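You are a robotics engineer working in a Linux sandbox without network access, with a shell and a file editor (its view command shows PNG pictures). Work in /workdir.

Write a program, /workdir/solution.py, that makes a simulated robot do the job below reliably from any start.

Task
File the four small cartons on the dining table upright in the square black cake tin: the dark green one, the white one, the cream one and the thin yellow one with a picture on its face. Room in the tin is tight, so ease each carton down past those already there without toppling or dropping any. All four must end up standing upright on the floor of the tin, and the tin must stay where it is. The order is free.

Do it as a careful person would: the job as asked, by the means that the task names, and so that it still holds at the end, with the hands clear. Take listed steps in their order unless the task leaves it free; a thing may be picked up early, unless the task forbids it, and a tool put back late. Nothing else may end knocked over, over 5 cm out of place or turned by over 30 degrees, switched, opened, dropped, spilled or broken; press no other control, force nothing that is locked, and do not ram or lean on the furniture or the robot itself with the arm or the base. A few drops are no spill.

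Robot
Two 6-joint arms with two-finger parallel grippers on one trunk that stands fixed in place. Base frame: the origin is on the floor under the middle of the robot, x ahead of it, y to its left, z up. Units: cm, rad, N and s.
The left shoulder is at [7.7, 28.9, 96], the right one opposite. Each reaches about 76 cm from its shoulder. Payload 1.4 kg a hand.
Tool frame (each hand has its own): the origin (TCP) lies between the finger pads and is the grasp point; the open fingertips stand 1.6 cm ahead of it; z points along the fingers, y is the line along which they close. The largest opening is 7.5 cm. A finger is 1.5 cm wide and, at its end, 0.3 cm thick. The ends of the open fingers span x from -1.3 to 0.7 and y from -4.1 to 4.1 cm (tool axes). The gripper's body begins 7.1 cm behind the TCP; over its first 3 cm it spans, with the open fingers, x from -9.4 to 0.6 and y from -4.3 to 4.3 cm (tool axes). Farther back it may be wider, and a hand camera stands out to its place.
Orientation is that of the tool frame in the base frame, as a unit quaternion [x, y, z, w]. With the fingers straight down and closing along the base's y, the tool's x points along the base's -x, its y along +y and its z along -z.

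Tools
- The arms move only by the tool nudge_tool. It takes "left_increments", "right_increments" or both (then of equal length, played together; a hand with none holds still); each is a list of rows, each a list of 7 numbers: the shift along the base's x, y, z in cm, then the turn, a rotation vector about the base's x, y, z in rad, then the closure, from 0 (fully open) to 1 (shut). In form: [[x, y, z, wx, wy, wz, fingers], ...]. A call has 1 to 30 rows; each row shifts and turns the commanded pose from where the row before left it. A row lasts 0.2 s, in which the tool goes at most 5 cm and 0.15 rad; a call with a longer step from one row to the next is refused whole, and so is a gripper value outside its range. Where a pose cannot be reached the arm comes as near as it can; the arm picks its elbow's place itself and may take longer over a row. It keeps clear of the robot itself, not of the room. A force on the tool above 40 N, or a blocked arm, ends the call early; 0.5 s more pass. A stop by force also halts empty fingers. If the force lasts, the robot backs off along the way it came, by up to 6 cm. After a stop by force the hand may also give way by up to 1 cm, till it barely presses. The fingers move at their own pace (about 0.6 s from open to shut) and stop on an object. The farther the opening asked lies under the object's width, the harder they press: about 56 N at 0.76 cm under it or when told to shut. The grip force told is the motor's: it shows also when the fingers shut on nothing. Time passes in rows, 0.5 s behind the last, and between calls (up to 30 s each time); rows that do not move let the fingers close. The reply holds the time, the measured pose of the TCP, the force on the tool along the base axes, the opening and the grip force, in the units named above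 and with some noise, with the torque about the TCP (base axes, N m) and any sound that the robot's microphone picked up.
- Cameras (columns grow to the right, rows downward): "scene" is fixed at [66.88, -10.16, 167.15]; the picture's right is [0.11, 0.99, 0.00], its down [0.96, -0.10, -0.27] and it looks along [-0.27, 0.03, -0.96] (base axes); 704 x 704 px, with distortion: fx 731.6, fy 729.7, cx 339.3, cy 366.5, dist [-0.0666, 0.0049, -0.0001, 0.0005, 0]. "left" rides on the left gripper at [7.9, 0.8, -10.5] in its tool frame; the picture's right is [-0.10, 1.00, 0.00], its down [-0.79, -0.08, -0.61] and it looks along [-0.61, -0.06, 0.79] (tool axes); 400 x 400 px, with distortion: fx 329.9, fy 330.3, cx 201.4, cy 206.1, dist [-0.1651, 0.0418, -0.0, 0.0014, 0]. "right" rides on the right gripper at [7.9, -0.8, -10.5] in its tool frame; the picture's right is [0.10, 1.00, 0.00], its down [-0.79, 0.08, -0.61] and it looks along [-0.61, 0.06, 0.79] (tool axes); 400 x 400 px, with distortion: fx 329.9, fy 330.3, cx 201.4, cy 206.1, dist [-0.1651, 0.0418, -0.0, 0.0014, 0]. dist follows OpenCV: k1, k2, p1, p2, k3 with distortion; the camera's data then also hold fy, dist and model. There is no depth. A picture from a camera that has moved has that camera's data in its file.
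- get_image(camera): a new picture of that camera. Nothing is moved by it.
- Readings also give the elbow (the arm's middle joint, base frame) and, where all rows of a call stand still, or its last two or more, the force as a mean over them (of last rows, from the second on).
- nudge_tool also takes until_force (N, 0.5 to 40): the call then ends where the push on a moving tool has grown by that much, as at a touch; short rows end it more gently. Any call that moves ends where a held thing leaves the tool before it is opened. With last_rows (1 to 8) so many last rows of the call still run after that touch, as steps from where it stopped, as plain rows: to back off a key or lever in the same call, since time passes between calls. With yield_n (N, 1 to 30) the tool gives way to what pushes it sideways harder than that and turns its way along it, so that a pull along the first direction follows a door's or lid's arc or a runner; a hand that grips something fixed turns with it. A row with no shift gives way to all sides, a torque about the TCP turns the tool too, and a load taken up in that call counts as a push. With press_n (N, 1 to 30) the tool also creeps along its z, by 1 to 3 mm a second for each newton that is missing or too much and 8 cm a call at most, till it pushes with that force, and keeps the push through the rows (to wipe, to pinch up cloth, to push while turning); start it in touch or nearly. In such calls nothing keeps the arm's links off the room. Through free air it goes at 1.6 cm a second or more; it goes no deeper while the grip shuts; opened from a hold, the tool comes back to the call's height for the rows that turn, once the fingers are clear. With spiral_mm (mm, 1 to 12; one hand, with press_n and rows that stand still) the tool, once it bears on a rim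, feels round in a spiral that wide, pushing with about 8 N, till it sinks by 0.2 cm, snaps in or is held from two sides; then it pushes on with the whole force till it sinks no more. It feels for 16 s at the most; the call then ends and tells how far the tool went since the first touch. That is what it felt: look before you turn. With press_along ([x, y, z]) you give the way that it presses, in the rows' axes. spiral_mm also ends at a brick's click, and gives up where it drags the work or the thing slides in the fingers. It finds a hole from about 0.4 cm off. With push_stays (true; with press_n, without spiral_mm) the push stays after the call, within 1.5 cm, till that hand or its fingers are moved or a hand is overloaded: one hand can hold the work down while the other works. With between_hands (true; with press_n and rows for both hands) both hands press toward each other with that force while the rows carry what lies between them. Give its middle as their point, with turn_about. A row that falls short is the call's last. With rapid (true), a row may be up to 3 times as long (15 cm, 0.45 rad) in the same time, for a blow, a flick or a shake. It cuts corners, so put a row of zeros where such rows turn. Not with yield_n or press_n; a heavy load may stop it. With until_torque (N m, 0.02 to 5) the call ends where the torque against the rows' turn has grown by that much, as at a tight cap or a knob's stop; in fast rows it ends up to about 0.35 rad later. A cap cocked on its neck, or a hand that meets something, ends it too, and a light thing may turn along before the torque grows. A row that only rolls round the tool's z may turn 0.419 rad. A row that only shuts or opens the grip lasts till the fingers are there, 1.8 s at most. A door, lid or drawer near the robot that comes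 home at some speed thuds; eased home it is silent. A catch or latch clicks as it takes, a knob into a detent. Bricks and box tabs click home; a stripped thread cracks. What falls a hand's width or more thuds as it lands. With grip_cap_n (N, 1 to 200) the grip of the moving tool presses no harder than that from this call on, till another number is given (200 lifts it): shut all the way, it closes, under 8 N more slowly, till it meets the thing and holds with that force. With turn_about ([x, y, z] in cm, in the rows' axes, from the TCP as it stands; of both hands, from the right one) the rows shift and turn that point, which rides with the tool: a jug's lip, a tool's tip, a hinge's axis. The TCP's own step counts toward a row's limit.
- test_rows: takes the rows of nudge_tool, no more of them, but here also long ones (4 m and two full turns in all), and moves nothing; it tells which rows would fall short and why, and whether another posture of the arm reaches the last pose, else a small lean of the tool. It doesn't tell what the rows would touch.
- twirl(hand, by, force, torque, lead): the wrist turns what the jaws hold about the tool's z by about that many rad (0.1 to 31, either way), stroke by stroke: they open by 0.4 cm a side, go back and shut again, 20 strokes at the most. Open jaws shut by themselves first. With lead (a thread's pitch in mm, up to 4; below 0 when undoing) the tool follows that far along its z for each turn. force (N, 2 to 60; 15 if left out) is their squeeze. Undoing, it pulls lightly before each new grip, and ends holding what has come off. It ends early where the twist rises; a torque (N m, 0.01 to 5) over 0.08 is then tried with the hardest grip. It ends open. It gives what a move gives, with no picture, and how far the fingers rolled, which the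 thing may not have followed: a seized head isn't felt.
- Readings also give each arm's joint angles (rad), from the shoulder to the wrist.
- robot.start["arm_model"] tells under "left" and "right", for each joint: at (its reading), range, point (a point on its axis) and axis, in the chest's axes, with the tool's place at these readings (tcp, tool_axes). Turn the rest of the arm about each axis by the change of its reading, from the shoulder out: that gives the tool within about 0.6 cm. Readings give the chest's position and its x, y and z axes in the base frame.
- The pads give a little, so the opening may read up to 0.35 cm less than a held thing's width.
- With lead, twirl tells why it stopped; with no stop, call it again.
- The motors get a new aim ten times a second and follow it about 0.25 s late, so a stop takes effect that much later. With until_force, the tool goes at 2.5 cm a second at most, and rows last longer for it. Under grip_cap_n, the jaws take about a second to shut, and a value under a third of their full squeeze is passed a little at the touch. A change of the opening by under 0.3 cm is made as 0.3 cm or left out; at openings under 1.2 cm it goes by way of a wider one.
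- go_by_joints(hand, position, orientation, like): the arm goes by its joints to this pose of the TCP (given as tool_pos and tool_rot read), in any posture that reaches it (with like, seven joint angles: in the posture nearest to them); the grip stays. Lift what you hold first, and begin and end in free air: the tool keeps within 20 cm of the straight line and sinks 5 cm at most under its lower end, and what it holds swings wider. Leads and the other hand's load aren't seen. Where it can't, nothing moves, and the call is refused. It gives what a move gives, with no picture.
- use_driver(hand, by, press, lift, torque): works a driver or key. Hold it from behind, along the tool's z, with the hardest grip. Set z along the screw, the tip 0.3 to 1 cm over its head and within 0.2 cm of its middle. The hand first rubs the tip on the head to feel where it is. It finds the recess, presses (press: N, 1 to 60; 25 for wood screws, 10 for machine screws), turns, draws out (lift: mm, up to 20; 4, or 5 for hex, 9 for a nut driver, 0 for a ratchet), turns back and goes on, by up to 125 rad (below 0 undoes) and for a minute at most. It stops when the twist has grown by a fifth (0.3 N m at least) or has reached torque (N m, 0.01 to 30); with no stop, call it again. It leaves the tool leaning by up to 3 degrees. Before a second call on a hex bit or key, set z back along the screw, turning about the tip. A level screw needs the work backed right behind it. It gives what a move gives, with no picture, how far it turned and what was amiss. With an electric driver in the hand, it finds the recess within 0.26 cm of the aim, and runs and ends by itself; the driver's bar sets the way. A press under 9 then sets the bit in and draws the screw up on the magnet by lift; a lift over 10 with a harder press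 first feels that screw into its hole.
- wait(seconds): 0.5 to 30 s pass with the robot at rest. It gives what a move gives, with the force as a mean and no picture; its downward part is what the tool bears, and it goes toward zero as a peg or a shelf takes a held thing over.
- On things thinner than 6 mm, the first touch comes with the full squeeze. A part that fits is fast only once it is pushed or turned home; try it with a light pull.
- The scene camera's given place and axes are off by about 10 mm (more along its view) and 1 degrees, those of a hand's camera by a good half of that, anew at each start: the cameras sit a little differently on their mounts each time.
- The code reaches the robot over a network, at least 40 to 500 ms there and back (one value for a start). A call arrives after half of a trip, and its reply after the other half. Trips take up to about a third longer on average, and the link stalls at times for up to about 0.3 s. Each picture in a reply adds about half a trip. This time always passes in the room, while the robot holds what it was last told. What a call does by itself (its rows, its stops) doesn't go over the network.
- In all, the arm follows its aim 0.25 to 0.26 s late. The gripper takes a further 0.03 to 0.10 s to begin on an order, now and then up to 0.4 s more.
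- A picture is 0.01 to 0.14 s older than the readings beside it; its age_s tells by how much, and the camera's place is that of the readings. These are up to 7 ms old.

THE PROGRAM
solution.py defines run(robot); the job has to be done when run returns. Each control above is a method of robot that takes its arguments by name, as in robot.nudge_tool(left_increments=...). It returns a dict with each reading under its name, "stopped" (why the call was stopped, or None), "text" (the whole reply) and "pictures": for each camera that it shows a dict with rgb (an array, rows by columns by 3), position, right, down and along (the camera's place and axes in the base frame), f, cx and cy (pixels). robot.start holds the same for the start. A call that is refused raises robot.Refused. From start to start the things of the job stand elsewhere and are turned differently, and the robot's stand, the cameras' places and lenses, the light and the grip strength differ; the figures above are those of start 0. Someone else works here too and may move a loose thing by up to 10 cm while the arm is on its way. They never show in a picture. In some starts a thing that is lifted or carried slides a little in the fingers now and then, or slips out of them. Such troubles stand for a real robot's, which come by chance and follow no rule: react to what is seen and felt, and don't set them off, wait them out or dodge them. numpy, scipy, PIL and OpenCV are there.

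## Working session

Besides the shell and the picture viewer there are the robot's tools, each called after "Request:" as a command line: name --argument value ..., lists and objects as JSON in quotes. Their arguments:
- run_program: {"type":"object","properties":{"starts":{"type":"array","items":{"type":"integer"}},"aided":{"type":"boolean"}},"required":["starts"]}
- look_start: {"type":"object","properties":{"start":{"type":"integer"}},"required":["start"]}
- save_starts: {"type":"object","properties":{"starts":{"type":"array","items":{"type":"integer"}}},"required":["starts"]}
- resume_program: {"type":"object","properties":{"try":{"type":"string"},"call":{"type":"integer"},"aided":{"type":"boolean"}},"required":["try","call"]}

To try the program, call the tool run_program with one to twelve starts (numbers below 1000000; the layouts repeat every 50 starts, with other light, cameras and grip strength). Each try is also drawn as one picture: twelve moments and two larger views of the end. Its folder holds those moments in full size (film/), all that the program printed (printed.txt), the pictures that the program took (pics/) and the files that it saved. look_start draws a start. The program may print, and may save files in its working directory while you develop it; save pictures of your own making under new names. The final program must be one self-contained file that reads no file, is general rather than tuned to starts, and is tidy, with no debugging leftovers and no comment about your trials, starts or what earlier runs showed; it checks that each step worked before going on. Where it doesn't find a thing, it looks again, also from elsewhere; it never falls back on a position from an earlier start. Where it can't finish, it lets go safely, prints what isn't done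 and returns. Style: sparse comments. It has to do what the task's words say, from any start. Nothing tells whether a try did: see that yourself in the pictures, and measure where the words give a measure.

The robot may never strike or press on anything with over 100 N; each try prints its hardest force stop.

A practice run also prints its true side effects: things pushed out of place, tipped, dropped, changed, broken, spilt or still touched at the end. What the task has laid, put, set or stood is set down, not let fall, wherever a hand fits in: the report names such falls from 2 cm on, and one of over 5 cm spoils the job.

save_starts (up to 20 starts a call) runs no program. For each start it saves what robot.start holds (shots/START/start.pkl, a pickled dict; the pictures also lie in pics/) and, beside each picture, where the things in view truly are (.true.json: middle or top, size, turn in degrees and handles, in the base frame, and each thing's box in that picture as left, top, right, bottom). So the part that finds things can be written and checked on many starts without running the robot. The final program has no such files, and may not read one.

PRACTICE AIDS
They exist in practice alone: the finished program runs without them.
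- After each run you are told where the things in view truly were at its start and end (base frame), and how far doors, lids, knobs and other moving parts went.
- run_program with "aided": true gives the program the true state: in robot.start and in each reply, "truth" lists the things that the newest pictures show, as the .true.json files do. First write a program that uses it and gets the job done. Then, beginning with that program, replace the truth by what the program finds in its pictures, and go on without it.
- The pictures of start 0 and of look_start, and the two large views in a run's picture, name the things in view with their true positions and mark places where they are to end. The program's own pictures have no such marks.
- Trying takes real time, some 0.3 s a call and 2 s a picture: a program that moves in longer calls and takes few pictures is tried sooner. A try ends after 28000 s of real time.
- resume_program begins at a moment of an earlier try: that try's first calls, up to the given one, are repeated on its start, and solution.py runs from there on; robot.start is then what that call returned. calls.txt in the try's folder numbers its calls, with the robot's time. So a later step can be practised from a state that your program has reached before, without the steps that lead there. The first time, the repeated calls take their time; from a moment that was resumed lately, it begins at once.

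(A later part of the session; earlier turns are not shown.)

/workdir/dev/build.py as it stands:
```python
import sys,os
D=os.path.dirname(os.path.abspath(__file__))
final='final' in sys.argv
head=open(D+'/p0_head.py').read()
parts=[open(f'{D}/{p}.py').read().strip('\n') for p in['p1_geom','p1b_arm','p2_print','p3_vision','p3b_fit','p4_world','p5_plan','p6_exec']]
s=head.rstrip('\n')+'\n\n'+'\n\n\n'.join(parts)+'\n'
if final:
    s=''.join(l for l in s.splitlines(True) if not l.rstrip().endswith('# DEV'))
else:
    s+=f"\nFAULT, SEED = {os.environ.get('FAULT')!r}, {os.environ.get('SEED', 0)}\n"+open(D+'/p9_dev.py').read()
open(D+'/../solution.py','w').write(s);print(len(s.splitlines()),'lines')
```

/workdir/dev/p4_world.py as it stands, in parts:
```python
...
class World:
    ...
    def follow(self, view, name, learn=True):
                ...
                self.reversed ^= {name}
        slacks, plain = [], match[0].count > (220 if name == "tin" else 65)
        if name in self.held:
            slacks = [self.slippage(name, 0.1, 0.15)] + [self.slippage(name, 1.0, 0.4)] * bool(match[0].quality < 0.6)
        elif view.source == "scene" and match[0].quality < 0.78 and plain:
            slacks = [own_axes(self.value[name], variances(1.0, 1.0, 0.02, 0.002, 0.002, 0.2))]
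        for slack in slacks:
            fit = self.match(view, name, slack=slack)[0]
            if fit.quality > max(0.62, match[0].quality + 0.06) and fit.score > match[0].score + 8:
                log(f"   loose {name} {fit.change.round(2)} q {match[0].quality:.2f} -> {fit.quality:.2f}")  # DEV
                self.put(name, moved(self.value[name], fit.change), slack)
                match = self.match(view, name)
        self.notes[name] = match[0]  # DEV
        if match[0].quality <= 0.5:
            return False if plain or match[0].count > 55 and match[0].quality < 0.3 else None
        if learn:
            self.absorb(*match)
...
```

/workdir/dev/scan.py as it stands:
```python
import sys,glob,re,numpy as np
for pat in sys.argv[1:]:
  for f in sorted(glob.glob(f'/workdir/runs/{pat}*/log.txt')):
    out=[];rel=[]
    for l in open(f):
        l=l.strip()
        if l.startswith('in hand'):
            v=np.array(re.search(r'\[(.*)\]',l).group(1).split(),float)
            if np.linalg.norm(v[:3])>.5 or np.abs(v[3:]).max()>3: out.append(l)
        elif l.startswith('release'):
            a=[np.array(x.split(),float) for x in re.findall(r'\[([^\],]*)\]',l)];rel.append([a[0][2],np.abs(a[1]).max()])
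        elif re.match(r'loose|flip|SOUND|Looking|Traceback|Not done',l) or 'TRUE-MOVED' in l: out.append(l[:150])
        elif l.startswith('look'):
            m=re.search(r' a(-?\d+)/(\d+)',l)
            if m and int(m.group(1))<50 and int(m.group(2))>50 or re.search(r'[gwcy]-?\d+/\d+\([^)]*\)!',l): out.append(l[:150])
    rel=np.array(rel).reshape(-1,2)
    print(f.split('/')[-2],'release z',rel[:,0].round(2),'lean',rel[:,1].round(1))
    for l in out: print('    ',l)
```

Request:
run_program --starts '[129,130,131,132,133,134,135,136]'

```text
start 129: the program ran to its end; ended at 248 s after 123 calls; force stops 0; side effects: none; picture: runs/020_start129/film.png
truly, at the start (base frame, cm): box of stock cubes middle [56.6, -14.5, 80.5], turned 84.0 degrees; cake tin1 top [68.4, 2.9, 76.4], turned -77.0 degrees; box of bay leaves middle [48.9, -7.2, 81.0], turned 29.0 degrees; box of dried yeast middle [54.0, -32.0, 80.7], turned 118.0 degrees; box of cake candles middle [47.3, 15.3, 81.0], turned 117.0 degrees
truly, at the end (base frame, cm): box of stock cubes middle [63.5, 7.9, 80.9], turned 14.0 degrees; cake tin1 top [68.4, 2.9, 76.4], turned -77.0 degrees; box of bay leaves middle [64.7, 0.3, 81.4], turned 13.0 degrees; box of dried yeast middle [70.1, -2.6, 81.1], turned -166.0 degrees; box of cake candles middle [68.2, 4.9, 81.4], turned -167.0 degrees
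truly, parts that move: left dining table drawer slides from 0 (shut) to 605 (open) mm: 0 at the start, 0 to 0 on the way, 0 at the end
All four cartons stand in the tin.

start 130: the program ran to its end; ended at 286 s after 134 calls; force stops 0; side effects: none; picture: runs/020_start130/film.png
truly, at the start (base frame, cm): box of stock cubes middle [45.6, -13.2, 80.5], turned 23.0 degrees; cake tin1 top [58.3, 0.6, 76.4], turned -27.0 degrees; box of bay leaves middle [31.7, 3.0, 81.0], turned 19.0 degrees; box of dried yeast middle [65.3, -22.0, 80.7], turned 85.0 degrees; box of cake candles middle [40.4, 11.4, 81.0], turned 170.0 degrees; napkin middle [24.4, 31.8, 76.1], its own corners [[45.8, 34.4, 76.2], [23.6, 51.8, 76.4], [5.2, 29.8, 76.1], [27.2, 12.4, 76.1]], 100% lying open; square cake tin middle [58.3, 0.6, 78.2], turned -27.0 degrees; left dining table drawer middle [43.7, 30.7, 64.4], slid to 0.0 (shut 0.0, open 60.5); apple middle [53.9, 43.9, 79.1], turned 135.0 degrees
truly, at the end (base frame, cm): box of stock cubes middle [62.0, -1.0, 80.9], turned 63.0 degrees; cake tin1 top [58.3, 0.6, 76.4], turned -27.0 degrees; box of bay leaves middle [55.6, 4.4, 81.4], turned -27.0 degrees; box of dried yeast middle [53.1, -1.1, 81.1], turned 153.0 degrees; box of cake candles middle [62.0, 6.4, 81.4], turned 153.0 degrees; napkin middle [24.4, 31.8, 76.1], its own corners [[45.8, 34.4, 76.2], [23.6, 51.8, 76.4], [5.2, 29.8, 76.1], [27.2, 12.4, 76.1]], 100% lying open; apple middle [53.9, 43.9, 79.1], turned 135.0 degrees
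truly, parts that move: left dining table drawer slides from 0 (shut) to 605 (open) mm: 0 at the start, 0 to 0 on the way, 0 at the end; right dining table drawer slides from 0 (shut) to 605 (open) mm: 0 at the start, 0 to 0 on the way, 0 at the end
All four cartons stand in the tin.

start 131: the program ran to its end; ended at 257 s after 119 calls; force stops 0; side effects: none; picture: runs/020_start131/film.png
truly, at the start (base frame, cm): box of stock cubes middle [41.0, 2.5, 80.5], turned 125.0 degrees; cake tin1 top [65.0, 6.7, 76.4], turned 14.0 degrees; box of bay leaves middle [43.4, 14.1, 81.0], turned 33.0 degrees; box of dried yeast middle [61.4, -18.4, 80.7], turned -33.0 degrees; box of cake candles middle [29.3, 7.6, 81.0], turned -53.0 degrees; napkin middle [27.9, 35.3, 76.1], its own corners [[49.3, 38.0, 76.2], [27.1, 55.4, 76.4], [8.7, 33.4, 76.1], [30.7, 16.0, 76.1]], 100% lying open; left dining table drawer middle [47.2, 34.2, 64.4], slid to 0.0 (shut 0.0, open 60.5); square cake tin middle [65.0, 6.7, 78.2], turned 14.0 degrees; apple middle [57.4, 47.5, 79.1], turned 135.0 degrees
truly, at the end (base frame, cm): box of stock cubes middle [60.5, 9.2, 80.9], turned -166.0 degrees; cake tin1 top [65.0, 6.7, 76.4], turned 14.0 degrees; box of bay leaves middle [68.7, 13.6, 81.4], turned 14.0 degrees; box of dried yeast middle [62.8, 0.1, 81.1], turned 13.0 degrees; box of cake candles middle [65.8, 4.8, 81.4], turned 14.0 degrees; napkin middle [27.9, 35.3, 76.1], its own corners [[49.3, 38.0, 76.2], [27.1, 55.4, 76.4], [8.7, 33.4, 76.1], [30.7, 16.0, 76.1]], 100% lying open; apple middle [57.4, 47.5, 79.1], turned 135.0 degrees
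truly, parts that move: left dining table drawer slides from 0 (shut) to 605 (open) mm: 0 at the start, 0 to 0 on the way, 0 at the end
All four cartons stand in the tin.

start 132: the program ran to its end; ended at 240 s after 121 calls; force stops 0; side effects: none; picture: runs/020_start132/film.png
truly, at the start (base frame, cm): box of stock cubes middle [51.8, -10.0, 80.5], turned 163.0 degrees; cake tin1 top [61.2, 2.7, 76.4], turned 43.0 degrees; box of bay leaves middle [38.8, 11.0, 81.0], turned 33.0 degrees; box of dried yeast middle [68.0, -11.9, 80.7], turned 67.0 degrees; box of cake candles middle [34.5, 3.5, 81.0], turned 25.0 degrees; napkin middle [24.4, 31.8, 76.1], its own corners [[45.8, 34.4, 76.2], [23.6, 51.8, 76.4], [5.2, 29.8, 76.1], [27.2, 12.4, 76.1]], 100% lying open; square cake tin middle [61.2, 2.7, 78.2], turned 43.0 degrees; apple middle [53.9, 43.9, 79.1], turned 135.0 degrees
truly, at the end (base frame, cm): box of stock cubes middle [61.6, 8.3, 80.9], turned 133.0 degrees; cake tin1 top [61.2, 2.7, 76.4], turned 43.0 degrees; box of bay leaves middle [56.2, 3.3, 81.4], turned -47.0 degrees; box of dried yeast middle [60.0, -1.4, 81.1], turned 43.0 degrees; box of cake candles middle [66.0, -2.3, 81.4], turned 43.0 degrees; napkin middle [24.4, 31.8, 76.1], its own corners [[45.8, 34.4, 76.2], [23.6, 51.8, 76.4], [5.2, 29.8, 76.1], [27.2, 12.4, 76.1]], 100% lying open; apple middle [53.9, 43.9, 79.1], turned 135.0 degrees; apple middle [64.5, 42.9, 79.2], turned 136.0 degrees
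All four cartons stand in the tin.

start 133: the program ran to its end; ended at 293 s after 127 calls; force stops 0; side effects: none; picture: runs/020_start133/film.png
truly, at the start (base frame, cm): box of stock cubes middle [40.3, -7.5, 80.5], turned -117.0 degrees; cake tin1 top [67.8, -2.9, 76.4], turned -121.0 degrees; box of bay leaves middle [40.6, 4.0, 81.0], turned 4.0 degrees; box of dried yeast middle [61.7, -22.8, 80.7], turned -169.0 degrees; box of cake candles middle [47.2, 10.9, 81.0], turned -6.0 degrees; napkin middle [27.9, 28.3, 76.1], its own corners [[49.3, 30.9, 76.2], [27.1, 48.3, 76.4], [8.7, 26.3, 76.1], [30.7, 8.9, 76.1]], 100% lying open; square cake tin middle [67.8, -2.9, 78.2], turned -121.0 degrees
truly, at the end (base frame, cm): box of stock cubes middle [69.5, -8.1, 80.9], turned -121.0 degrees; cake tin1 top [67.8, -2.9, 76.4], turned -121.0 degrees; box of bay leaves middle [70.2, 0.4, 81.4], turned -32.0 degrees; box of dried yeast middle [63.4, 0.4, 81.1], turned -121.0 degrees; box of cake candles middle [64.1, -5.6, 81.4], turned 59.0 degrees; napkin middle [27.9, 28.3, 76.1], its own corners [[49.3, 30.9, 76.2], [27.1, 48.3, 76.4], [8.7, 26.3, 76.1], [30.7, 8.9, 76.1]], 100% lying open; apple middle [57.4, 40.4, 79.1], turned 135.0 degrees
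All four cartons stand in the tin.

start 134: the program ran to its end; ended at 292 s after 126 calls; force stops 0; side effects: none; picture: runs/020_start134/film.png
truly, at the start (base frame, cm): box of stock cubes middle [46.7, -10.1, 80.5], turned 145.0 degrees; cake tin1 top [56.6, 2.4, 76.4], turned 52.0 degrees; box of bay leaves middle [32.9, -6.3, 81.0], turned 140.0 degrees; box of dried yeast middle [62.2, -19.0, 80.7], turned -82.0 degrees; box of cake candles middle [27.9, 7.5, 81.0], turned -34.0 degrees; napkin middle [20.9, 28.3, 76.1], its own corners [[42.2, 30.9, 76.2], [20.0, 48.3, 76.4], [1.6, 26.3, 76.1], [23.6, 8.9, 76.1]], 100% lying open; square cake tin middle [56.6, 2.4, 78.2], turned 52.0 degrees
truly, at the end (base frame, cm): box of stock cubes middle [56.0, 8.0, 80.9], turned 142.0 degrees; cake tin1 top [56.6, 2.4, 76.4], turned 52.0 degrees; box of bay leaves middle [61.7, 1.3, 81.4], turned 142.0 degrees; box of dried yeast middle [57.4, -2.9, 81.1], turned -37.0 degrees; box of cake candles middle [50.9, 1.5, 81.4], turned -38.0 degrees; apple middle [50.3, 40.4, 79.1], turned 135.0 degrees; napkin middle [20.9, 28.3, 76.1], its own corners [[42.2, 30.9, 76.2], [20.0, 48.3, 76.4], [1.6, 26.3, 76.1], [23.6, 8.9, 76.1]], 100% lying open; apple middle [61.0, 39.4, 79.2], turned 136.0 degrees
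All four cartons stand in the tin.

start 135: the program ran to its end; ended at 249 s after 140 calls; force stops 0; side effects: none; picture: runs/020_start135/film.png
truly, at the start (base frame, cm): box of stock cubes middle [67.0, -10.7, 80.5], turned 129.0 degrees; cake tin1 top [60.4, 10.5, 76.4], turned -124.0 degrees; box of bay leaves middle [45.5, 3.0, 81.0], turned -30.0 degrees; box of dried yeast middle [66.2, -22.3, 80.7], turned -15.0 degrees; box of cake candles middle [37.4, 8.3, 81.0], turned -19.0 degrees; napkin middle [31.5, 31.8, 76.1], its own corners [[52.8, 34.4, 76.2], [30.6, 51.8, 76.4], [12.2, 29.8, 76.1], [34.2, 12.4, 76.1]], 100% lying open; square cake tin middle [60.4, 10.5, 78.2], turned -124.0 degrees
truly, at the end (base frame, cm): box of stock cubes middle [56.7, 11.8, 80.9], turned 146.0 degrees; cake tin1 top [60.4, 10.5, 76.4], turned -124.0 degrees; box of bay leaves middle [58.9, 16.5, 81.4], turned -35.0 degrees; box of dried yeast middle [61.7, 4.8, 81.1], turned 56.0 degrees; box of cake candles middle [65.7, 9.9, 81.4], turned -35.0 degrees; napkin middle [31.5, 31.8, 76.1], its own corners [[52.8, 34.4, 76.2], [30.6, 51.8, 76.4], [12.2, 29.8, 76.1], [34.2, 12.4, 76.1]], 100% lying open; apple middle [60.9, 43.9, 79.1], turned 135.0 degrees
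truly, parts that move: left dining table drawer slides from 0 (shut) to 605 (open) mm: 0 at the start, 0 to 0 on the way, 0 at the end; right dining table drawer slides from 0 (shut) to 605 (open) mm: 0 at the start, 0 to 0 on the way, 0 at the end
All four cartons stand in the tin.

start 136: the program ran to its end; ended at 259 s after 120 calls; force stops 0; side effects: none; picture: runs/020_start136/film.png
truly, at the start (base frame, cm): box of stock cubes middle [50.1, -7.5, 80.5], turned 128.0 degrees; cake tin1 top [58.0, 5.9, 76.4], turned -147.0 degrees; box of bay leaves middle [42.2, -2.2, 81.0], turned -43.0 degrees; box of dried yeast middle [63.1, -23.6, 80.7], turned 31.0 degrees; box of cake candles middle [37.8, 9.8, 81.0], turned -27.0 degrees; napkin middle [27.9, 28.3, 76.1], its own corners [[49.3, 30.9, 76.2], [27.1, 48.3, 76.4], [8.7, 26.3, 76.1], [30.7, 8.9, 76.1]], 100% lying open; square cake tin middle [58.0, 5.9, 78.2], turned -147.0 degrees; left dining table drawer middle [47.2, 27.1, 64.4], slid to 0.0 (shut 0.0, open 60.5); apple middle [57.4, 40.4, 79.1], turned 135.0 degrees
truly, at the end (base frame, cm): box of stock cubes middle [52.6, 6.8, 80.9], turned -148.0 degrees; box of bay leaves middle [59.0, 11.8, 81.4], turned -57.0 degrees; box of dried yeast middle [56.9, 0.5, 81.1], turned 33.0 degrees; box of cake candles middle [62.4, 3.6, 81.4], turned -57.0 degrees; napkin middle [27.9, 28.3, 76.1], its own corners [[49.3, 30.9, 76.2], [27.1, 48.3, 76.4], [8.7, 26.3, 76.1], [30.7, 8.9, 76.1]], 100% lying open; apple middle [57.4, 40.4, 79.1], turned 135.0 degrees
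truly, parts that move: left dining table drawer slides from 0 (shut) to 605 (open) mm: 0 at the start, 0 to 0 on the way, 0 at the end
All four cartons stand in the tin.
```

```bash
cd /workdir/dev; python3 scan.py 020; echo; sed -n '/MOVE yellow/,/MOVE green right tilt 30/p' ../runs/019_start121/log.txt | cut -c1-170; echo ======; grep -vE "route" ../runs/019_start123/log.txt | cut -c1-170 | head -75
```

```text
020_start129 release z [ 0.14  0.03 -0.01  0.  ] lean [0.9 1.  0.7 0.3]
020_start130 release z [ 0.03 -0.05  0.09  0.06] lean [1.4 0.2 0.9 0.4]
020_start131 release z [ 0.05  0.06 -0.03  0.1 ] lean [0.5 0.5 0.8 0.8]
     loose white [ 0.34  0.05  0.01 -0.    0.    0.02] q 0.60 -> 0.93
020_start132 release z [0.11 0.06 0.08 0.02] lean [1.2 0.9 0.8 1.2]
020_start133 release z [0.13 0.04 0.14 0.07] lean [1.  1.1 0.9 0.9]
020_start134 release z [-0.1   0.11 -0.12 -0.12] lean [0.6 0.5 0.7 1.1]
020_start135 release z [-0.07 -0.    0.06  0.17] lean [0.7 1.  3.  1. ]
     loose green [-0.03  0.14 -0.1   0.06  0.01 -0.01] q 0.64 -> 0.70
020_start136 release z [ 0.16 -0.04 -0.17  0.01] lean [0.6 0.3 0.2 0.6]

MOVE yellow left tilt 60 span 2.0 to [0.  6.5 5.4] cost 4.2
   route left up 6.7 to [38.97  3.53 94.79] (+11.0)
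   settle 2 [-0.04 -0.1   0.   -0.13 -0.02 -0.21]
  look scene #11 t=89 w94/130(0.2,0) t75/401(0.0,0) c79/121(0.0,0) g95/119(0.0,0) y80/55(0.0,0)
  look left #12 t=89 f60/133(0.0,0) a80/561(0.4,0) g80/195(0.1,0) y88/98(0.1,0) c83/104(0.0,0) w87/75(0.1,0) t68/96(0.0,0)
   off 7.5 [0.07 0.1  0.12]
   settle 1 [ 0.15 -0.06  0.09 -0.02  0.05  0.35]
   settle 1 [-0.06  0.04  0.    0.29  0.05  0.1 ]
  look left #13 t=97 f61/133(0.0,0) a81/301(0.1,0) y77/160(0.1,0) w93/41(0.1,0) g85/28(0.0,0) t87/42(0.0,0)
   off 0 [0.05 0.06 0.07]
   shut 1.9 11.8
   route left up 3.1 to [59.47  6.58 92.85] (+8.7)
  look scene #14 t=110 c79/121(0.0,0) g95/119(0.0,0) w93/111(0.0,0) t69/243(0.0,0)
   loose yellow [ 0.28 -0.01  0.25 -0.01 -0.08 -0.  ] q 0.77 -> 0.83
  look left #15 t=110 y82/166(0.0,0) a82/145(0.5,0) w83/131(0.1,0)
   in hand [-0.37 -0.01  0.11  0.44 -4.87 -0.66] w 1.9
   settle 1 [ 0.02  0.17  0.02  0.37 -0.22  0.11]
   settle 2 [ 0.01 -0.    0.    0.12  0.05  0.06]
  look left #16 t=119 y78/165(0.0,0) a82/384(0.1,0) w85/307(0.0,1) t81/79(0.1,0)
   in hand [-0.37 -0.01  0.12  0.44 -4.72 -0.66] w 1.9
   settle 1 [ 0.06  0.01  0.   -0.2   0.02  0.05]
   down 0.32 F [-2.5, 2.6, 3.3]
   down 0.25 F [-1.3, 0.3, 3.7]
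   down 0.31 F [-0.2, 0.4, 3.8]
   down 0.17 F [0.5, -0.4, 4.4]
   release at [0.5  6.19 0.24] lean [ 1.55 -1.65] F [-1.2, -0.6, 5.6]
  look left #17 t=134 f57/133(0.0,0) a76/529(0.1,0) w85/236(0.0,0) y90/193(0.2,5) t80/93(0.0,0)
MOVE green right tilt 40 span 3.5 to [-4.    1.92  4.9 ] cost 3.2
   route left up 7.3 to [ 30.    44.   103.39] (+1.4)
   route right up 0.0 to [45.97 -8.01 93.93] (+0.0)
  look right #18 t=149 f87/128(0.0,0) a81/1168(0.4,5) g87/380(0.0,0) w88/148(0.1,0) c83/182(0.0,0) t81/369(0.0,0) y61/86(0.1,0)
   route right up 0.0 to [ 49.11 -16.93  93.93] (+0.0)
  look right #19 t=153 f90/128(0.0,0) a71/1043(0.2,0) g88/407(0.1,0) w85/197(0.1,0) y42/188(0.2,0)! t81/248(0.0,0)
MOVE green right tilt 30 span 3.5 to [-18.99   0.14   4.49] cost 6.2
======
  look scene #1 t=8 
   found tin 1.16 at [70.2 -1.7 75.9] up [-0. -0.  1.]
   found white 1.01 at [47.2  5.1 81.1] up [-0. -0.  1.]
   found green 0.98 at [ 57.3 -14.3  80.5] up [ 0. -0.  1.]
   found cream 0.92 at [ 64.5 -23.9  80.8] up [ 0. -0.  1.]
   found yellow 0.92 at [33.5 10.4 81. ] up [-0. -0.  1.]
MOVE yellow right tilt 70 span 2.0 to [0.   2.17 5.4 ] cost 8.1
  look right #2 t=21 f79/122(0.0,0) a76/655(0.8,5) w80/282(0.1,0) t72/205(0.1,0) g81/135(0.1,0) y64/28(0.0,0)
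  look right #3 t=25 f88/122(0.0,0) a74/416(0.1,0) w75/180(0.0,0) t70/157(0.1,0) y79/80(0.0,0)
MOVE yellow right tilt 70 span 2.0 to [-0.    2.17  5.4 ] cost 8.3
   settle 1 [ 0.12  0.02  0.52  0.33 -0.06  0.15]
  look scene #4 t=34 g90/138(0.0,0) c86/141(0.0,0) t91/402(0.0,0) w95/111(0.0,0)
  look right #5 t=34 f68/122(0.0,0) a89/61(0.6,1) y92/55(0.1,0)
   off 7.5 [0.16 0.06 0.55]
   settle 1 [-0.1  -0.05  0.   -0.15  0.21 -0.15]
   settle 1 [ 0.03  0.07  0.05 -0.03  0.09 -0.26]
  look right #6 t=41 f68/122(0.0,0) a82/206(0.3,1) y86/168(0.1,0) w68/41(0.0,0)
   off 0 [ 0.21  0.05 -0.24]
   shut 1.92 11.7
  look scene #7 t=56 g88/138(0.0,0) c86/141(0.0,0) t92/211(0.0,0) w97/67(0.0,0)
   loose yellow [-0.43  0.02  0.32  0.    0.07  0.  ] q 0.73 -> 0.81
  look right #8 t=56 y82/172(0.0,1) a0/0(0.0,0)
   in hand [-0.47 -0.02  0.31 -0.   -3.25 -0.22] w 1.92
   settle 1 [ 0.12 -0.04  0.06 -0.15 -0.45 -0.04]
   settle 2 [-0.21 -0.11  0.   -0.28  0.84  0.01]
  look right #9 t=64 y84/140(0.0,0) a0/0(0.0,0)
   in hand [-0.49 -0.02  0.33 -0.   -3.03 -0.23] w 1.92
   settle 2 [ 0.02 -0.04  0.18  0.16 -0.16 -0.08]
   down 0.47 F [-2.1, -1.0, 2.9]
   down 0.42 F [-4.3, -2.6, 1.8]
   down 0.44 F [-7.1, -3.5, 3.2]
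   down 0.34 F [-5.7, -2.3, 4.2]
   down 0.33 F [-10.1, -5.0, 4.2]
   release at [1.24 2.39 0.36] lean [-3.87 -0.5 ] F [-6.3, -3.7, 5.7]
  look right #10 t=79 f72/122(0.0,0) a84/141(0.5,0) y83/133(0.1,0)
MOVE green right tilt 60 span 3.5 to [-4.    5.75  4.9 ] cost 7.0
   settle 2 [-0.1  -0.13  0.   -0.18  0.4  -0.35]
  look scene #11 t=90 c86/141(0.0,0) t89/402(0.0,0) y94/122(0.1,0) w93/111(0.0,0) g88/39(0.0,0)
  look right #12 t=90 f79/122(0.0,0) a81/406(0.6,1) c84/131(0.1,0) g84/115(0.0,0) y80/97(0.1,0) t82/75(0.0,0)
   off 7.5 [-0.02  0.02  0.03]
   settle 2 [ 0.14 -0.01  0.    0.15 -0.03  0.11]
   settle 1 [ 0.02  0.12  0.06  0.11 -0.11  0.24]
  look right #13 t=99 f81/122(0.0,0) a87/461(0.1,0) c85/176(0.0,0) g93/184(0.0,0) y70/65(0.0,0) t96/38(0.0,0)
   off 0 [ 0.05 -0.05 -0.02]
   shut 3.42 11.7
  look scene #14 t=112 c86/141(0.0,0) t92/239(0.0,0)
  look right #15 t=112 g76/183(0.1,1) a0/0(0.0,0)
   in hand [ 0.07 -0.01  0.03  0.01  0.74 -0.22] w 3.42
   settle 1 [ 0.12 -0.06  0.    0.02  0.24 -0.07]
   settle 2 [-0.09  0.12  0.    0.08 -0.1   0.23]
  look right #16 t=120 g76/122(0.1,0) a90/106(0.4,0) y83/30(0.1,0) t92/38(0.1,0)
   in hand [ 0.04 -0.01  0.05  0.01  0.6  -0.17] w 3.42
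   settle 0 [-0.03 -0.1   0.21  0.02 -0.01 -0.07]
   down -0.03 F [2.8, 1.2, 0.9]
   release at [-3.83  5.8   0.04] lean [-0.99 -0.14] F [-2.2, -1.6, 1.4]
  look right #17 t=129 f82/122(0.0,0) a72/316(0.2,0) y83/93(0.1,0) g88/101(0.5,0) t58/120(0.0,0)
MOVE cream right tilt 60 span 3.0 to [ 0.   -6.    5.15] cost 4.1
   settle 2 [-0.04  0.11  0.   -0.24  0.09 -0.16]
   loose green [-0.5  -0.07  0.   -0.    0.   -0.01] q 0.51 -> 0.90
  look scene #18 t=142 g90/116(0.0,0) w94/111(0.0,0) t87/314(0.0,0) y95/96(0.0,0) c89/34(0.0,0)
  look right #19 t=142 f66/122(0.0,0) a79/104(0.4,0) c78/109(0.2,0)
   off 7.5 [ 0.04 -0.27  0.09]
   settle 1 [ 0.1  -0.09  0.03 -0.03 -0.5  -0.05]
   settle 1 [-0.04  0.06  0.   -0.07  0.42 -0.01]
  look right #20 t=149 f64/122(0.0,0) a75/181(0.1,0) c75/181(0.1,0)
   off 0 [-0.23 -0.09 -0.08]
   shut 2.94 7.1
  look scene #21 t=162 w93/111(0.0,0) t86/253(0.0,0) g86/83(0.0,0)
  look right #22 t=162 c76/182(0.2,1) a81/189(0.3,1) y83/116(0.0,0) t82/66(0.1,0)
   in hand [-0.09  0.    0.14  0.03 -0.8   0.07] w 2.94
   settle 1 [ 0.18 -0.05  0.05  0.05  0.15  0.33]
   settle 2 [-0.1   0.11  0.   -0.19 -0.05  0.04]
  look right #23 t=169 c81/147(0.0,0) a78/190(0.2,0) y77/174(0.1,0)
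   in hand [-0.11  0.    0.15  0.06 -0.96  0.05] w 2.94
   settle 0 [-0.13  0.02  0.03 -0.18  0.05  0.04]
```

```bash
cd /workdir/dev; export OMP_NUM_THREADS=1 OPENBLAS_NUM_THREADS=1; python3 show.py 019_start121 13 15b 15 16 17b 17
```

```text
13 left {'fingers': (0.61, 133), 'all': (0.81, 301), 'yellow': (0.77, 160), 'white': (0.93, 41), 'green': (0.85, 28), 'tin': (0.87, 42)} []
   loose yellow [ 0.28 -0.01  0.25 -0.01 -0.08 -0.  ] q 0.77 -> 0.83
15 left {'yellow': (0.82, 166), 'all': (0.82, 145), 'white': (0.83, 131)} []
16 left {'yellow': (0.78, 165), 'all': (0.82, 384), 'white': (0.85, 307), 'tin': (0.81, 79)} []
17 left {'fingers': (0.57, 133), 'all': (0.76, 529), 'white': (0.85, 236), 'yellow': (0.9, 193), 'tin': (0.8, 93)} []
```

View /workdir/view/a.png

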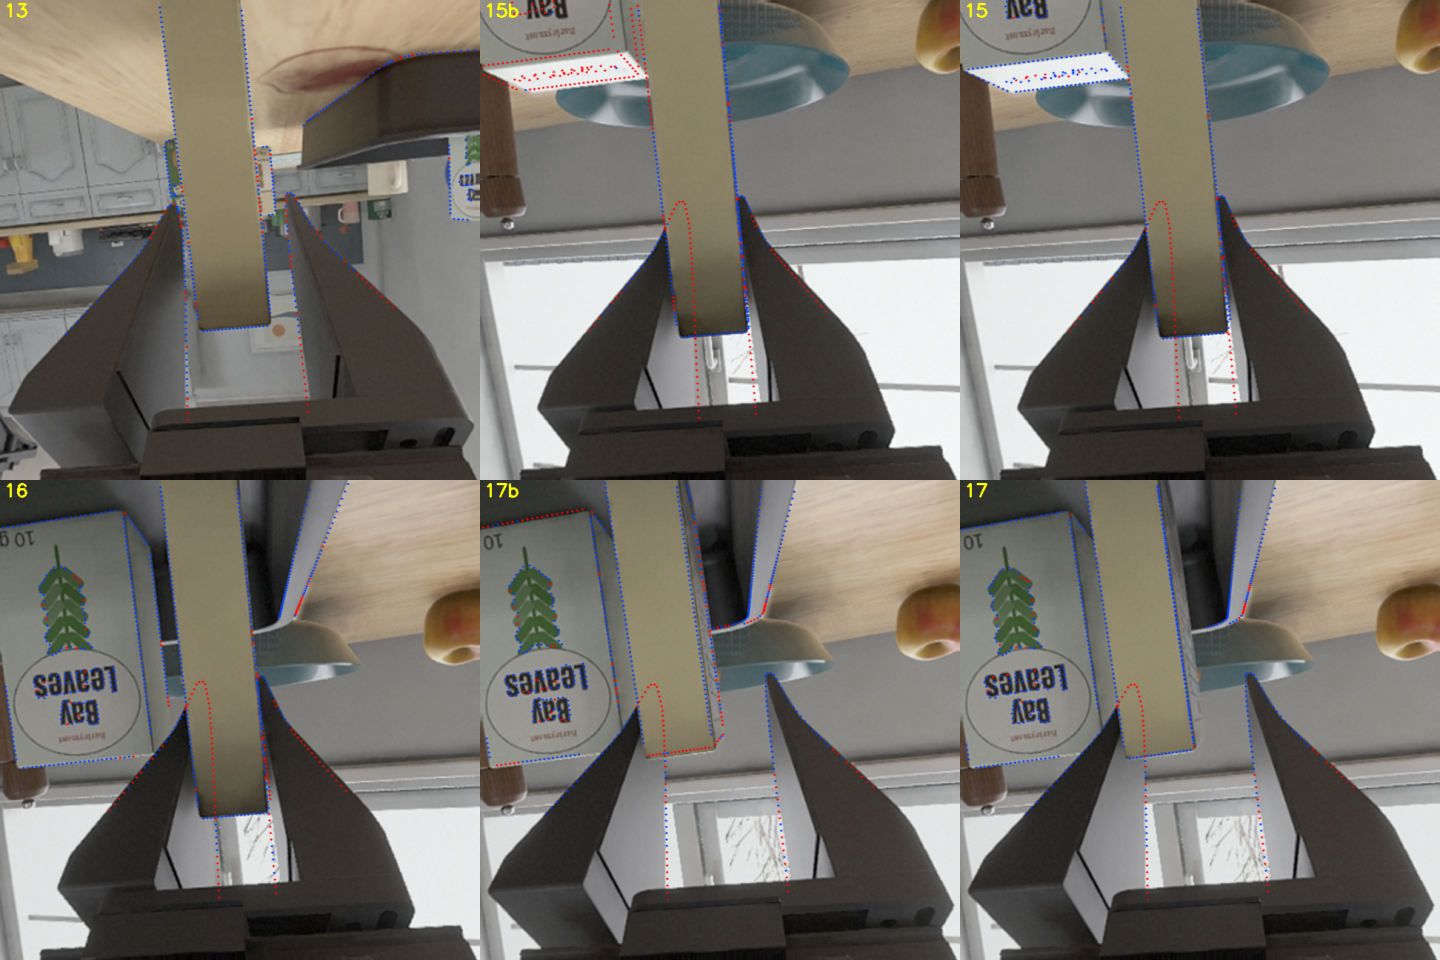

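```bash
cd /workdir/dev; export OMP_NUM_THREADS=1 OPENBLAS_NUM_THREADS=1; grep -h "loose" ../runs/01[2-9]*/log.txt ../runs/02*/log.txt | awk '{n=NF; printf "%.2f %s\n", $n-$(n-2), $0}' | sort -n | cut -c1-100
```

```text
0.06    loose green [-0.03  0.14 -0.1   0.06  0.01 -0.01] q 0.64 -> 0.70
0.06    loose green [-0.1   0.02  0.11 -0.01 -0.02  0.  ] q 0.60 -> 0.66
0.06    loose green [-0.24 -0.   -0.02 -0.    0.01 -0.  ] q 0.73 -> 0.79
0.06    loose yellow [ 0.28 -0.01  0.25 -0.01 -0.08 -0.  ] q 0.77 -> 0.83
0.07    loose cream [-0.17 -0.01  0.21 -0.    0.06 -0.  ] q 0.73 -> 0.80
0.07    loose green [-0.08 -0.01  0.13 -0.    0.04 -0.  ] q 0.75 -> 0.82
0.07    loose green [-0.17  0.05  0.03  0.    0.01  0.  ] q 0.56 -> 0.63
0.07    loose tin [-0.07 -0.02  0.   -0.    0.    0.01] q 0.77 -> 0.84
0.07    loose white [-0.21 -0.03 -0.09 -0.01 -0.03 -0.01] q 0.60 -> 0.67
0.08    loose green [-0.2  -0.    0.24 -0.    0.07 -0.  ] q 0.72 -> 0.80
0.08    loose green [-0.2  -0.01  0.16 -0.    0.05 -0.  ] q 0.75 -> 0.83
0.08    loose yellow [ 0.38 -0.02  0.34 -0.01 -0.11  0.  ] q 0.73 -> 0.81
0.08    loose yellow [-0.43  0.02  0.32  0.    0.07  0.  ] q 0.73 -> 0.81
0.09    loose cream [-0.03  0.02  0.14 -0.01  0.01  0.  ] q 0.65 -> 0.74
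0.09    loose tin [-0.37 -0.39  0.   -0.    0.    0.06] q 0.54 -> 0.63
0.09    loose white [-0.27 -0.03 -0.17  0.01 -0.08 -0.  ] q 0.73 -> 0.82
0.10    loose cream [-0.31 -0.01  0.16 -0.01  0.05 -0.  ] q 0.74 -> 0.84
0.10    loose green [-0.19 -0.01  0.18 -0.01  0.06 -0.  ] q 0.77 -> 0.87
0.11    loose cream [ 0.43  0.05  0.2   0.   -0.04 -0.01] q 0.66 -> 0.77
0.12    loose cream [ 0.23  0.05  0.05 -0.   -0.01 -0.01] q 0.72 -> 0.84
0.12    loose white [-0.09  0.03 -0.84 -0.   -0.02  0.  ] q 0.59 -> 0.71
0.15    loose tin [-0.12  0.07 -0.    0.    0.   -0.01] q 0.62 -> 0.77
0.15    loose yellow [-0.31  0.05 -0.24  0.01  0.1  -0.  ] q 0.70 -> 0.85
0.17    loose yellow [-0.32 -0.01  0.   -0.   -0.   -0.  ] q 0.72 -> 0.89
0.31    loose tin [ 0.39  0.37  0.    0.   -0.   -0.06] q 0.42 -> 0.73
0.33    loose white [ 0.34  0.05  0.01 -0.    0.    0.02] q 0.60 -> 0.93
0.39    loose green [-0.5  -0.07  0.   -0.    0.   -0.01] q 0.51 -> 0.90
0.49    loose cream [-0.04 -0.   -0.43  0.    0.    0.  ] q 0.37 -> 0.86
0.53    loose cream [-0.   -0.94 -0.86 -0.23  0.   -0.  ] q 0.15 -> 0.68
0.71    loose cream [0.09 0.43 0.   0.   0.   0.08] q 0.16 -> 0.87
0.78    loose yellow [-0.33  0.3   0.    0.    0.    0.08] q 0.11 -> 0.89
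0.87    loose yellow [ 2.36  0.54  0.   -0.   -0.   -0.14] q -0.07 -> 0.80
```

```bash
cd /workdir/dev; sed -i 's/match\[0\].quality + 0.06) and fit.score/match[0].quality + 0.11) and fit.score/' p4_world.py; grep -n "0.11)" p4_world.py; python3 build.py
```

```text
222:            if fit.quality > max(0.62, match[0].quality + 0.11) and fit.score > match[0].score + 8:
1521 lines
```

Request:
run_program --starts '[137,138,139,153,154,156,158,161]'

```text
start 137: the program ran to its end; ended at 279 s after 132 calls; force stops 0; side effects: none; picture: runs/021_start137/film.png
truly, at the start (base frame, cm): box of stock cubes middle [48.4, -13.9, 80.5], turned -120.0 degrees; cake tin1 top [56.4, 6.8, 76.4], turned -148.0 degrees; box of bay leaves middle [41.4, -3.4, 81.0], turned 118.0 degrees; box of dried yeast middle [69.9, -26.7, 80.7], turned 117.0 degrees; box of cake candles middle [37.2, 4.7, 81.0], turned -12.0 degrees; napkin middle [27.9, 28.3, 76.1], its own corners [[49.3, 30.9, 76.2], [27.1, 48.3, 76.4], [8.7, 26.3, 76.1], [30.7, 8.9, 76.1]], 100% lying open; square cake tin middle [56.4, 6.8, 78.2], turned -148.0 degrees
truly, at the end (base frame, cm): box of stock cubes middle [58.5, 3.9, 80.9], turned -147.0 degrees; cake tin1 top [56.4, 6.8, 76.4], turned -148.0 degrees; box of bay leaves middle [54.5, 9.9, 81.4], turned -148.0 degrees; box of dried yeast middle [49.6, 7.1, 81.1], turned 122.0 degrees; box of cake candles middle [62.4, 10.4, 81.4], turned -58.0 degrees; napkin middle [27.9, 28.3, 76.1], its own corners [[49.3, 30.9, 76.2], [27.1, 48.3, 76.4], [8.7, 26.3, 76.1], [30.7, 8.9, 76.1]], 100% lying open; apple middle [57.4, 40.4, 79.1], turned 135.0 degrees
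truly, parts that move: right dining table drawer slides from 0 (shut) to 605 (open) mm: 0 at the start, 0 to 0 on the way, 0 at the end
Looking again: the yellow carton doesn't stand where it was put.
All four cartons stand in the tin.

start 138: the program ran to its end; ended at 240 s after 125 calls; force stops 0; side effects: none; picture: runs/021_start138/film.png
truly, at the start (base frame, cm): box of stock cubes middle [48.9, -15.1, 80.5], turned 176.0 degrees; cake tin1 top [56.6, 11.6, 76.4], turned -130.0 degrees; box of bay leaves middle [34.4, -1.8, 81.0], turned 129.0 degrees; box of dried yeast middle [59.2, -11.1, 80.7], turned 15.0 degrees; box of cake candles middle [40.2, 17.2, 81.0], turned -103.0 degrees; napkin middle [24.4, 31.8, 76.1], its own corners [[45.8, 34.4, 76.2], [23.6, 51.8, 76.4], [5.2, 29.8, 76.1], [27.2, 12.4, 76.1]], 100% lying open; square cake tin middle [56.6, 11.6, 78.2], turned -130.0 degrees; left dining table drawer middle [43.7, 30.7, 64.4], slid to 0.0 (shut 0.0, open 60.5); apple middle [53.9, 43.9, 79.1], turned 135.0 degrees
truly, at the end (base frame, cm): box of stock cubes middle [57.6, 6.3, 80.9], turned -129.0 degrees; cake tin1 top [56.6, 11.6, 76.4], turned -130.0 degrees; box of bay leaves middle [62.6, 12.0, 81.4], turned 140.0 degrees; box of dried yeast middle [51.0, 11.1, 81.1], turned 51.0 degrees; box of cake candles middle [56.3, 17.8, 81.4], turned -40.0 degrees; napkin middle [24.4, 31.8, 76.1], its own corners [[45.8, 34.4, 76.2], [23.6, 51.8, 76.4], [5.2, 29.8, 76.1], [27.2, 12.4, 76.1]], 100% lying open; apple middle [53.9, 43.9, 79.1], turned 135.0 degrees; apple middle [64.5, 42.9, 79.2], turned 136.0 degrees; left dining table drawer middle [43.7, 30.7, 64.4], slid to 0.0 (shut 0.0,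 open 60.5)
truly, parts that move: left dining table drawer slides from 0 (shut) to 605 (open) mm: 0 at the start, 0 to 0 on the way, 0 at the end; right dining table drawer slides from 0 (shut) to 605 (open) mm: 0 at the start, 0 to 0 on the way, 0 at the end
All four cartons stand in the tin.

start 139: the program ran to its end; ended at 301 s after 126 calls; force stops 0; side effects: none; picture: runs/021_start139/film.png
truly, at the start (base frame, cm): box of stock cubes middle [46.7, -5.7, 80.5], turned 143.0 degrees; cake tin1 top [63.3, 2.1, 76.4], turned 157.0 degrees; box of bay leaves middle [34.6, -2.6, 81.0], turned 81.0 degrees; box of dried yeast middle [54.0, -21.3, 80.7], turned -86.0 degrees; box of cake candles middle [27.2, 7.0, 81.0], turned 60.0 degrees; napkin middle [20.9, 35.3, 76.1], its own corners [[42.2, 38.0, 76.2], [20.0, 55.4, 76.4], [1.6, 33.4, 76.1], [23.6, 16.0, 76.1]], 100% lying open; square cake tin middle [63.3, 2.1, 78.2], turned 157.0 degrees; left dining table drawer middle [40.1, 34.2, 64.4], slid to 0.0 (shut 0.0, open 60.5); apple middle [50.3, 47.5, 79.1], turned 135.0 degrees
truly, at the end (base frame, cm): box of stock cubes middle [65.5, -3.2, 80.9], turned -113.0 degrees; box of bay leaves middle [65.7, 6.7, 81.4], turned 157.0 degrees; box of dried yeast middle [58.2, 0.2, 81.1], turned -112.0 degrees; box of cake candles middle [60.5, 5.1, 81.4], turned 157.0 degrees; napkin middle [20.9, 35.3, 76.1], its own corners [[42.2, 38.0, 76.2], [20.0, 55.4, 76.4], [1.6, 33.4, 76.1], [23.6, 16.0, 76.1]], 100% lying open; apple middle [50.3, 47.5, 79.1], turned 135.0 degrees; apple middle [61.0, 46.5, 79.2], turned 136.0 degrees; left dining table drawer middle [40.1, 34.2, 64.4], slid to 0.0 (shut 0.0, open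 60.5)
truly, parts that move: left dining table drawer slides from 0 (shut) to 605 (open) mm: 0 at the start, 0 to 0 on the way, 0 at the end; right dining table drawer slides from 0 (shut) to 605 (open) mm: 0 at the start, 0 to 0 on the way, 0 at the end
All four cartons stand in the tin.

start 153: the program ran to its end; ended at 235 s after 133 calls; force stops 0; side effects: none; picture: runs/021_start153/film.png
truly, at the start (base frame, cm): box of stock cubes middle [46.9, -5.2, 80.5], turned -136.0 degrees; cake tin1 top [64.5, 5.4, 76.4], turned 92.0 degrees; box of bay leaves middle [44.1, 13.9, 81.0], turned 28.0 degrees; box of dried yeast middle [54.1, -14.2, 80.7], turned 63.0 degrees; box of cake candles middle [34.3, 5.3, 81.0], turned 131.0 degrees; napkin middle [24.4, 38.9, 76.1], its own corners [[45.8, 41.5, 76.2], [23.6, 58.9, 76.4], [5.2, 36.9, 76.1], [27.2, 19.5, 76.1]], 100% lying open; left dining table drawer middle [43.7, 37.7, 64.4], slid to 0.0 (shut 0.0, open 60.5); square cake tin middle [64.5, 5.4, 78.2], turned 92.0 degrees
truly, at the end (base frame, cm): box of stock cubes middle [60.5, 9.1, 80.9], turned -177.0 degrees; cake tin1 top [64.5, 5.4, 76.4], turned 92.0 degrees; box of bay leaves middle [69.5, 11.5, 81.4], turned 2.0 degrees; box of dried yeast middle [61.1, -0.7, 81.1], turned 2.0 degrees; box of cake candles middle [65.4, 3.1, 81.4], turned -179.0 degrees; napkin middle [24.4, 38.9, 76.1], its own corners [[45.8, 41.5, 76.2], [23.6, 58.9, 76.4], [5.2, 36.9, 76.1], [27.2, 19.5, 76.1]], 100% lying open
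truly, parts that move: left dining table drawer slides from 0 (shut) to 605 (open) mm: 0 at the start, 0 to 0 on the way, 0 at the end; right dining table drawer slides from 0 (shut) to 605 (open) mm: 0 at the start, 0 to 0 on the way, 0 at the end
All four cartons stand in the tin.

start 154: the program ran to its end; ended at 260 s after 130 calls; force stops 0; side effects: none; picture: runs/021_start154/film.png
truly, at the start (base frame, cm): box of stock cubes middle [47.3, -11.8, 80.5], turned -143.0 degrees; cake tin1 top [57.6, 6.3, 76.4], turned 10.0 degrees; box of bay leaves middle [42.7, -2.4, 81.0], turned -47.0 degrees; box of dried yeast middle [57.6, -20.6, 80.7], turned -69.0 degrees; box of cake candles middle [35.8, 14.7, 81.0], turned 78.0 degrees; napkin middle [24.4, 31.8, 76.1], its own corners [[45.8, 34.4, 76.2], [23.6, 51.8, 76.4], [5.2, 29.8, 76.1], [27.2, 12.4, 76.1]], 100% lying open; square cake tin middle [57.6, 6.3, 78.2], turned 10.0 degrees; left dining table drawer middle [43.7, 30.7, 64.4], slid to 0.0 (shut 0.0, open 60.5); apple middle [53.9, 43.9, 79.1], turned 135.0 degrees
truly, at the end (base frame, cm): box of stock cubes middle [58.4, 2.7, 80.9], turned -170.0 degrees; cake tin1 top [57.6, 6.3, 76.4], turned 10.0 degrees; box of bay leaves middle [61.7, 10.9, 81.4], turned 10.0 degrees; box of dried yeast middle [52.6, 1.6, 81.1], turned -80.0 degrees; box of cake candles middle [53.0, 9.6, 81.4], turned -170.0 degrees; napkin middle [24.4, 31.8, 76.1], its own corners [[45.8, 34.4, 76.2], [23.6, 51.8, 76.4], [5.2, 29.8, 76.1], [27.2, 12.4, 76.1]], 100% lying open; apple middle [53.9, 43.9, 79.1], turned 135.0 degrees; apple middle [64.5, 42.9, 79.2], turned 136.0 degrees; left dining table drawer middle [43.7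, 30.7, 64.4], slid to 0.0 (shut 0.0, open 60.5)
truly, parts that move: left dining table drawer slides from 0 (shut) to 605 (open) mm: 0 at the start, 0 to 0 on the way, 0 at the end; right dining table drawer slides from 0 (shut) to 605 (open) mm: 0 at the start, 0 to 0 on the way, 0 at the end
All four cartons stand in the tin.

start 156: the program ran to its end; ended at 227 s after 121 calls; force stops 0; side effects: none; picture: runs/021_start156/film.png
truly, at the start (base frame, cm): box of stock cubes middle [56.0, -15.6, 80.5], turned 138.0 degrees; cake tin1 top [68.5, -2.6, 76.4], turned -65.0 degrees; box of bay leaves middle [39.0, -4.4, 81.0], turned -120.0 degrees; box of dried yeast middle [64.4, -23.3, 80.7], turned -128.0 degrees; box of cake candles middle [38.5, 7.5, 81.0], turned 91.0 degrees; napkin middle [27.9, 28.3, 76.1], its own corners [[49.3, 30.9, 76.2], [27.1, 48.3, 76.4], [8.7, 26.3, 76.1], [30.7, 8.9, 76.1]], 100% lying open; square cake tin middle [68.5, -2.6, 78.2], turned -65.0 degrees; apple middle [57.4, 40.4, 79.1], turned 135.0 degrees
truly, at the end (base frame, cm): box of stock cubes middle [71.2, -8.0, 80.9], turned -155.0 degrees; cake tin1 top [68.5, -2.6, 76.4], turned -65.0 degrees; box of bay leaves middle [68.0, -0.9, 81.4], turned -154.0 degrees; box of dried yeast middle [62.8, 1.4, 81.1], turned -154.0 degrees; box of cake candles middle [66.1, -6.4, 81.4], turned 25.0 degrees; napkin middle [27.9, 28.3, 76.1], its own corners [[49.3, 30.9, 76.2], [27.1, 48.3, 76.4], [8.7, 26.3, 76.1], [30.7, 8.9, 76.1]], 100% lying open; apple middle [57.4, 40.4, 79.1], turned 135.0 degrees
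All four cartons stand in the tin.

start 158: the program ran to its end; ended at 265 s after 137 calls; force stops 0; side effects: none; picture: runs/021_start158/film.png
truly, at the start (base frame, cm): box of stock cubes middle [49.5, -9.5, 80.5], turned -152.0 degrees; cake tin1 top [67.7, 7.8, 76.4], turned 138.0 degrees; box of bay leaves middle [47.7, 2.1, 81.0], turned 124.0 degrees; box of dried yeast middle [69.8, -20.6, 80.7], turned 115.0 degrees; box of cake candles middle [39.4, 15.9, 81.0], turned -9.0 degrees; napkin middle [27.9, 35.3, 76.1], its own corners [[49.3, 38.0, 76.2], [27.1, 55.4, 76.4], [8.7, 33.4, 76.1], [30.7, 16.0, 76.1]], 100% lying open
truly, at the end (base frame, cm): box of stock cubes middle [68.2, 2.5, 80.9], turned -131.0 degrees; box of bay leaves middle [64.8, 10.7, 81.4], turned 138.0 degrees; box of dried yeast middle [60.8, 6.0, 81.1], turned 138.0 degrees; box of cake candles middle [71.6, 10.9, 81.4], turned -42.0 degrees; napkin middle [27.9, 35.3, 76.1], its own corners [[49.3, 38.0, 76.2], [27.1, 55.4, 76.4], [8.7, 33.4, 76.1], [30.7, 16.0, 76.1]], 100% lying open
truly, parts that move: left dining table drawer slides from 0 (shut) to 605 (open) mm: 0 at the start, 0 to 0 on the way, 0 at the end
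All four cartons stand in the tin.

start 161: the program ran to its end; ended at 241 s after 130 calls; force stops 0; side effects: none; picture: runs/021_start161/film.png
truly, at the start (base frame, cm): box of stock cubes middle [58.5, -14.8, 80.5], turned 102.0 degrees; cake tin1 top [49.9, 11.2, 76.4], turned -39.0 degrees; box of bay leaves middle [45.6, -6.2, 81.0], turned 141.0 degrees; box of dried yeast middle [65.4, -12.5, 80.7], turned 137.0 degrees; box of cake candles middle [39.8, 2.1, 81.0], turned -24.0 degrees; napkin middle [27.9, 28.3, 76.1], its own corners [[49.3, 30.9, 76.2], [27.1, 48.3, 76.4], [8.7, 26.3, 76.1], [30.7, 8.9, 76.1]], 100% lying open; square cake tin middle [49.9, 11.2, 78.2], turned -39.0 degrees; left dining table drawer middle [47.2, 27.1, 64.4], slid to 0.0 (shut 0.0, open 60.5); apple middle [57.4, 40.4, 79.1], turned 135.0 degrees
truly, at the end (base frame, cm): box of stock cubes middle [50.9, 6.0, 80.9], turned 141.0 degrees; cake tin1 top [49.9, 11.2, 76.4], turned -39.0 degrees; box of bay leaves middle [56.1, 11.6, 81.4], turned 141.0 degrees; box of dried yeast middle [49.9, 16.7, 81.1], turned 140.0 degrees; box of cake candles middle [43.7, 10.5, 81.4], turned 51.0 degrees; napkin middle [27.9, 28.3, 76.1], its own corners [[49.3, 30.9, 76.2], [27.1, 48.3, 76.4], [8.7, 26.3, 76.1], [30.7, 8.9, 76.1]], 100% lying open; apple middle [57.4, 40.4, 79.1], turned 135.0 degrees
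truly, parts that move: left dining table drawer slides from 0 (shut) to 605 (open) mm: 0 at the start, 0 to 0 on the way, 0 at the end
All four cartons stand in the tin.
```

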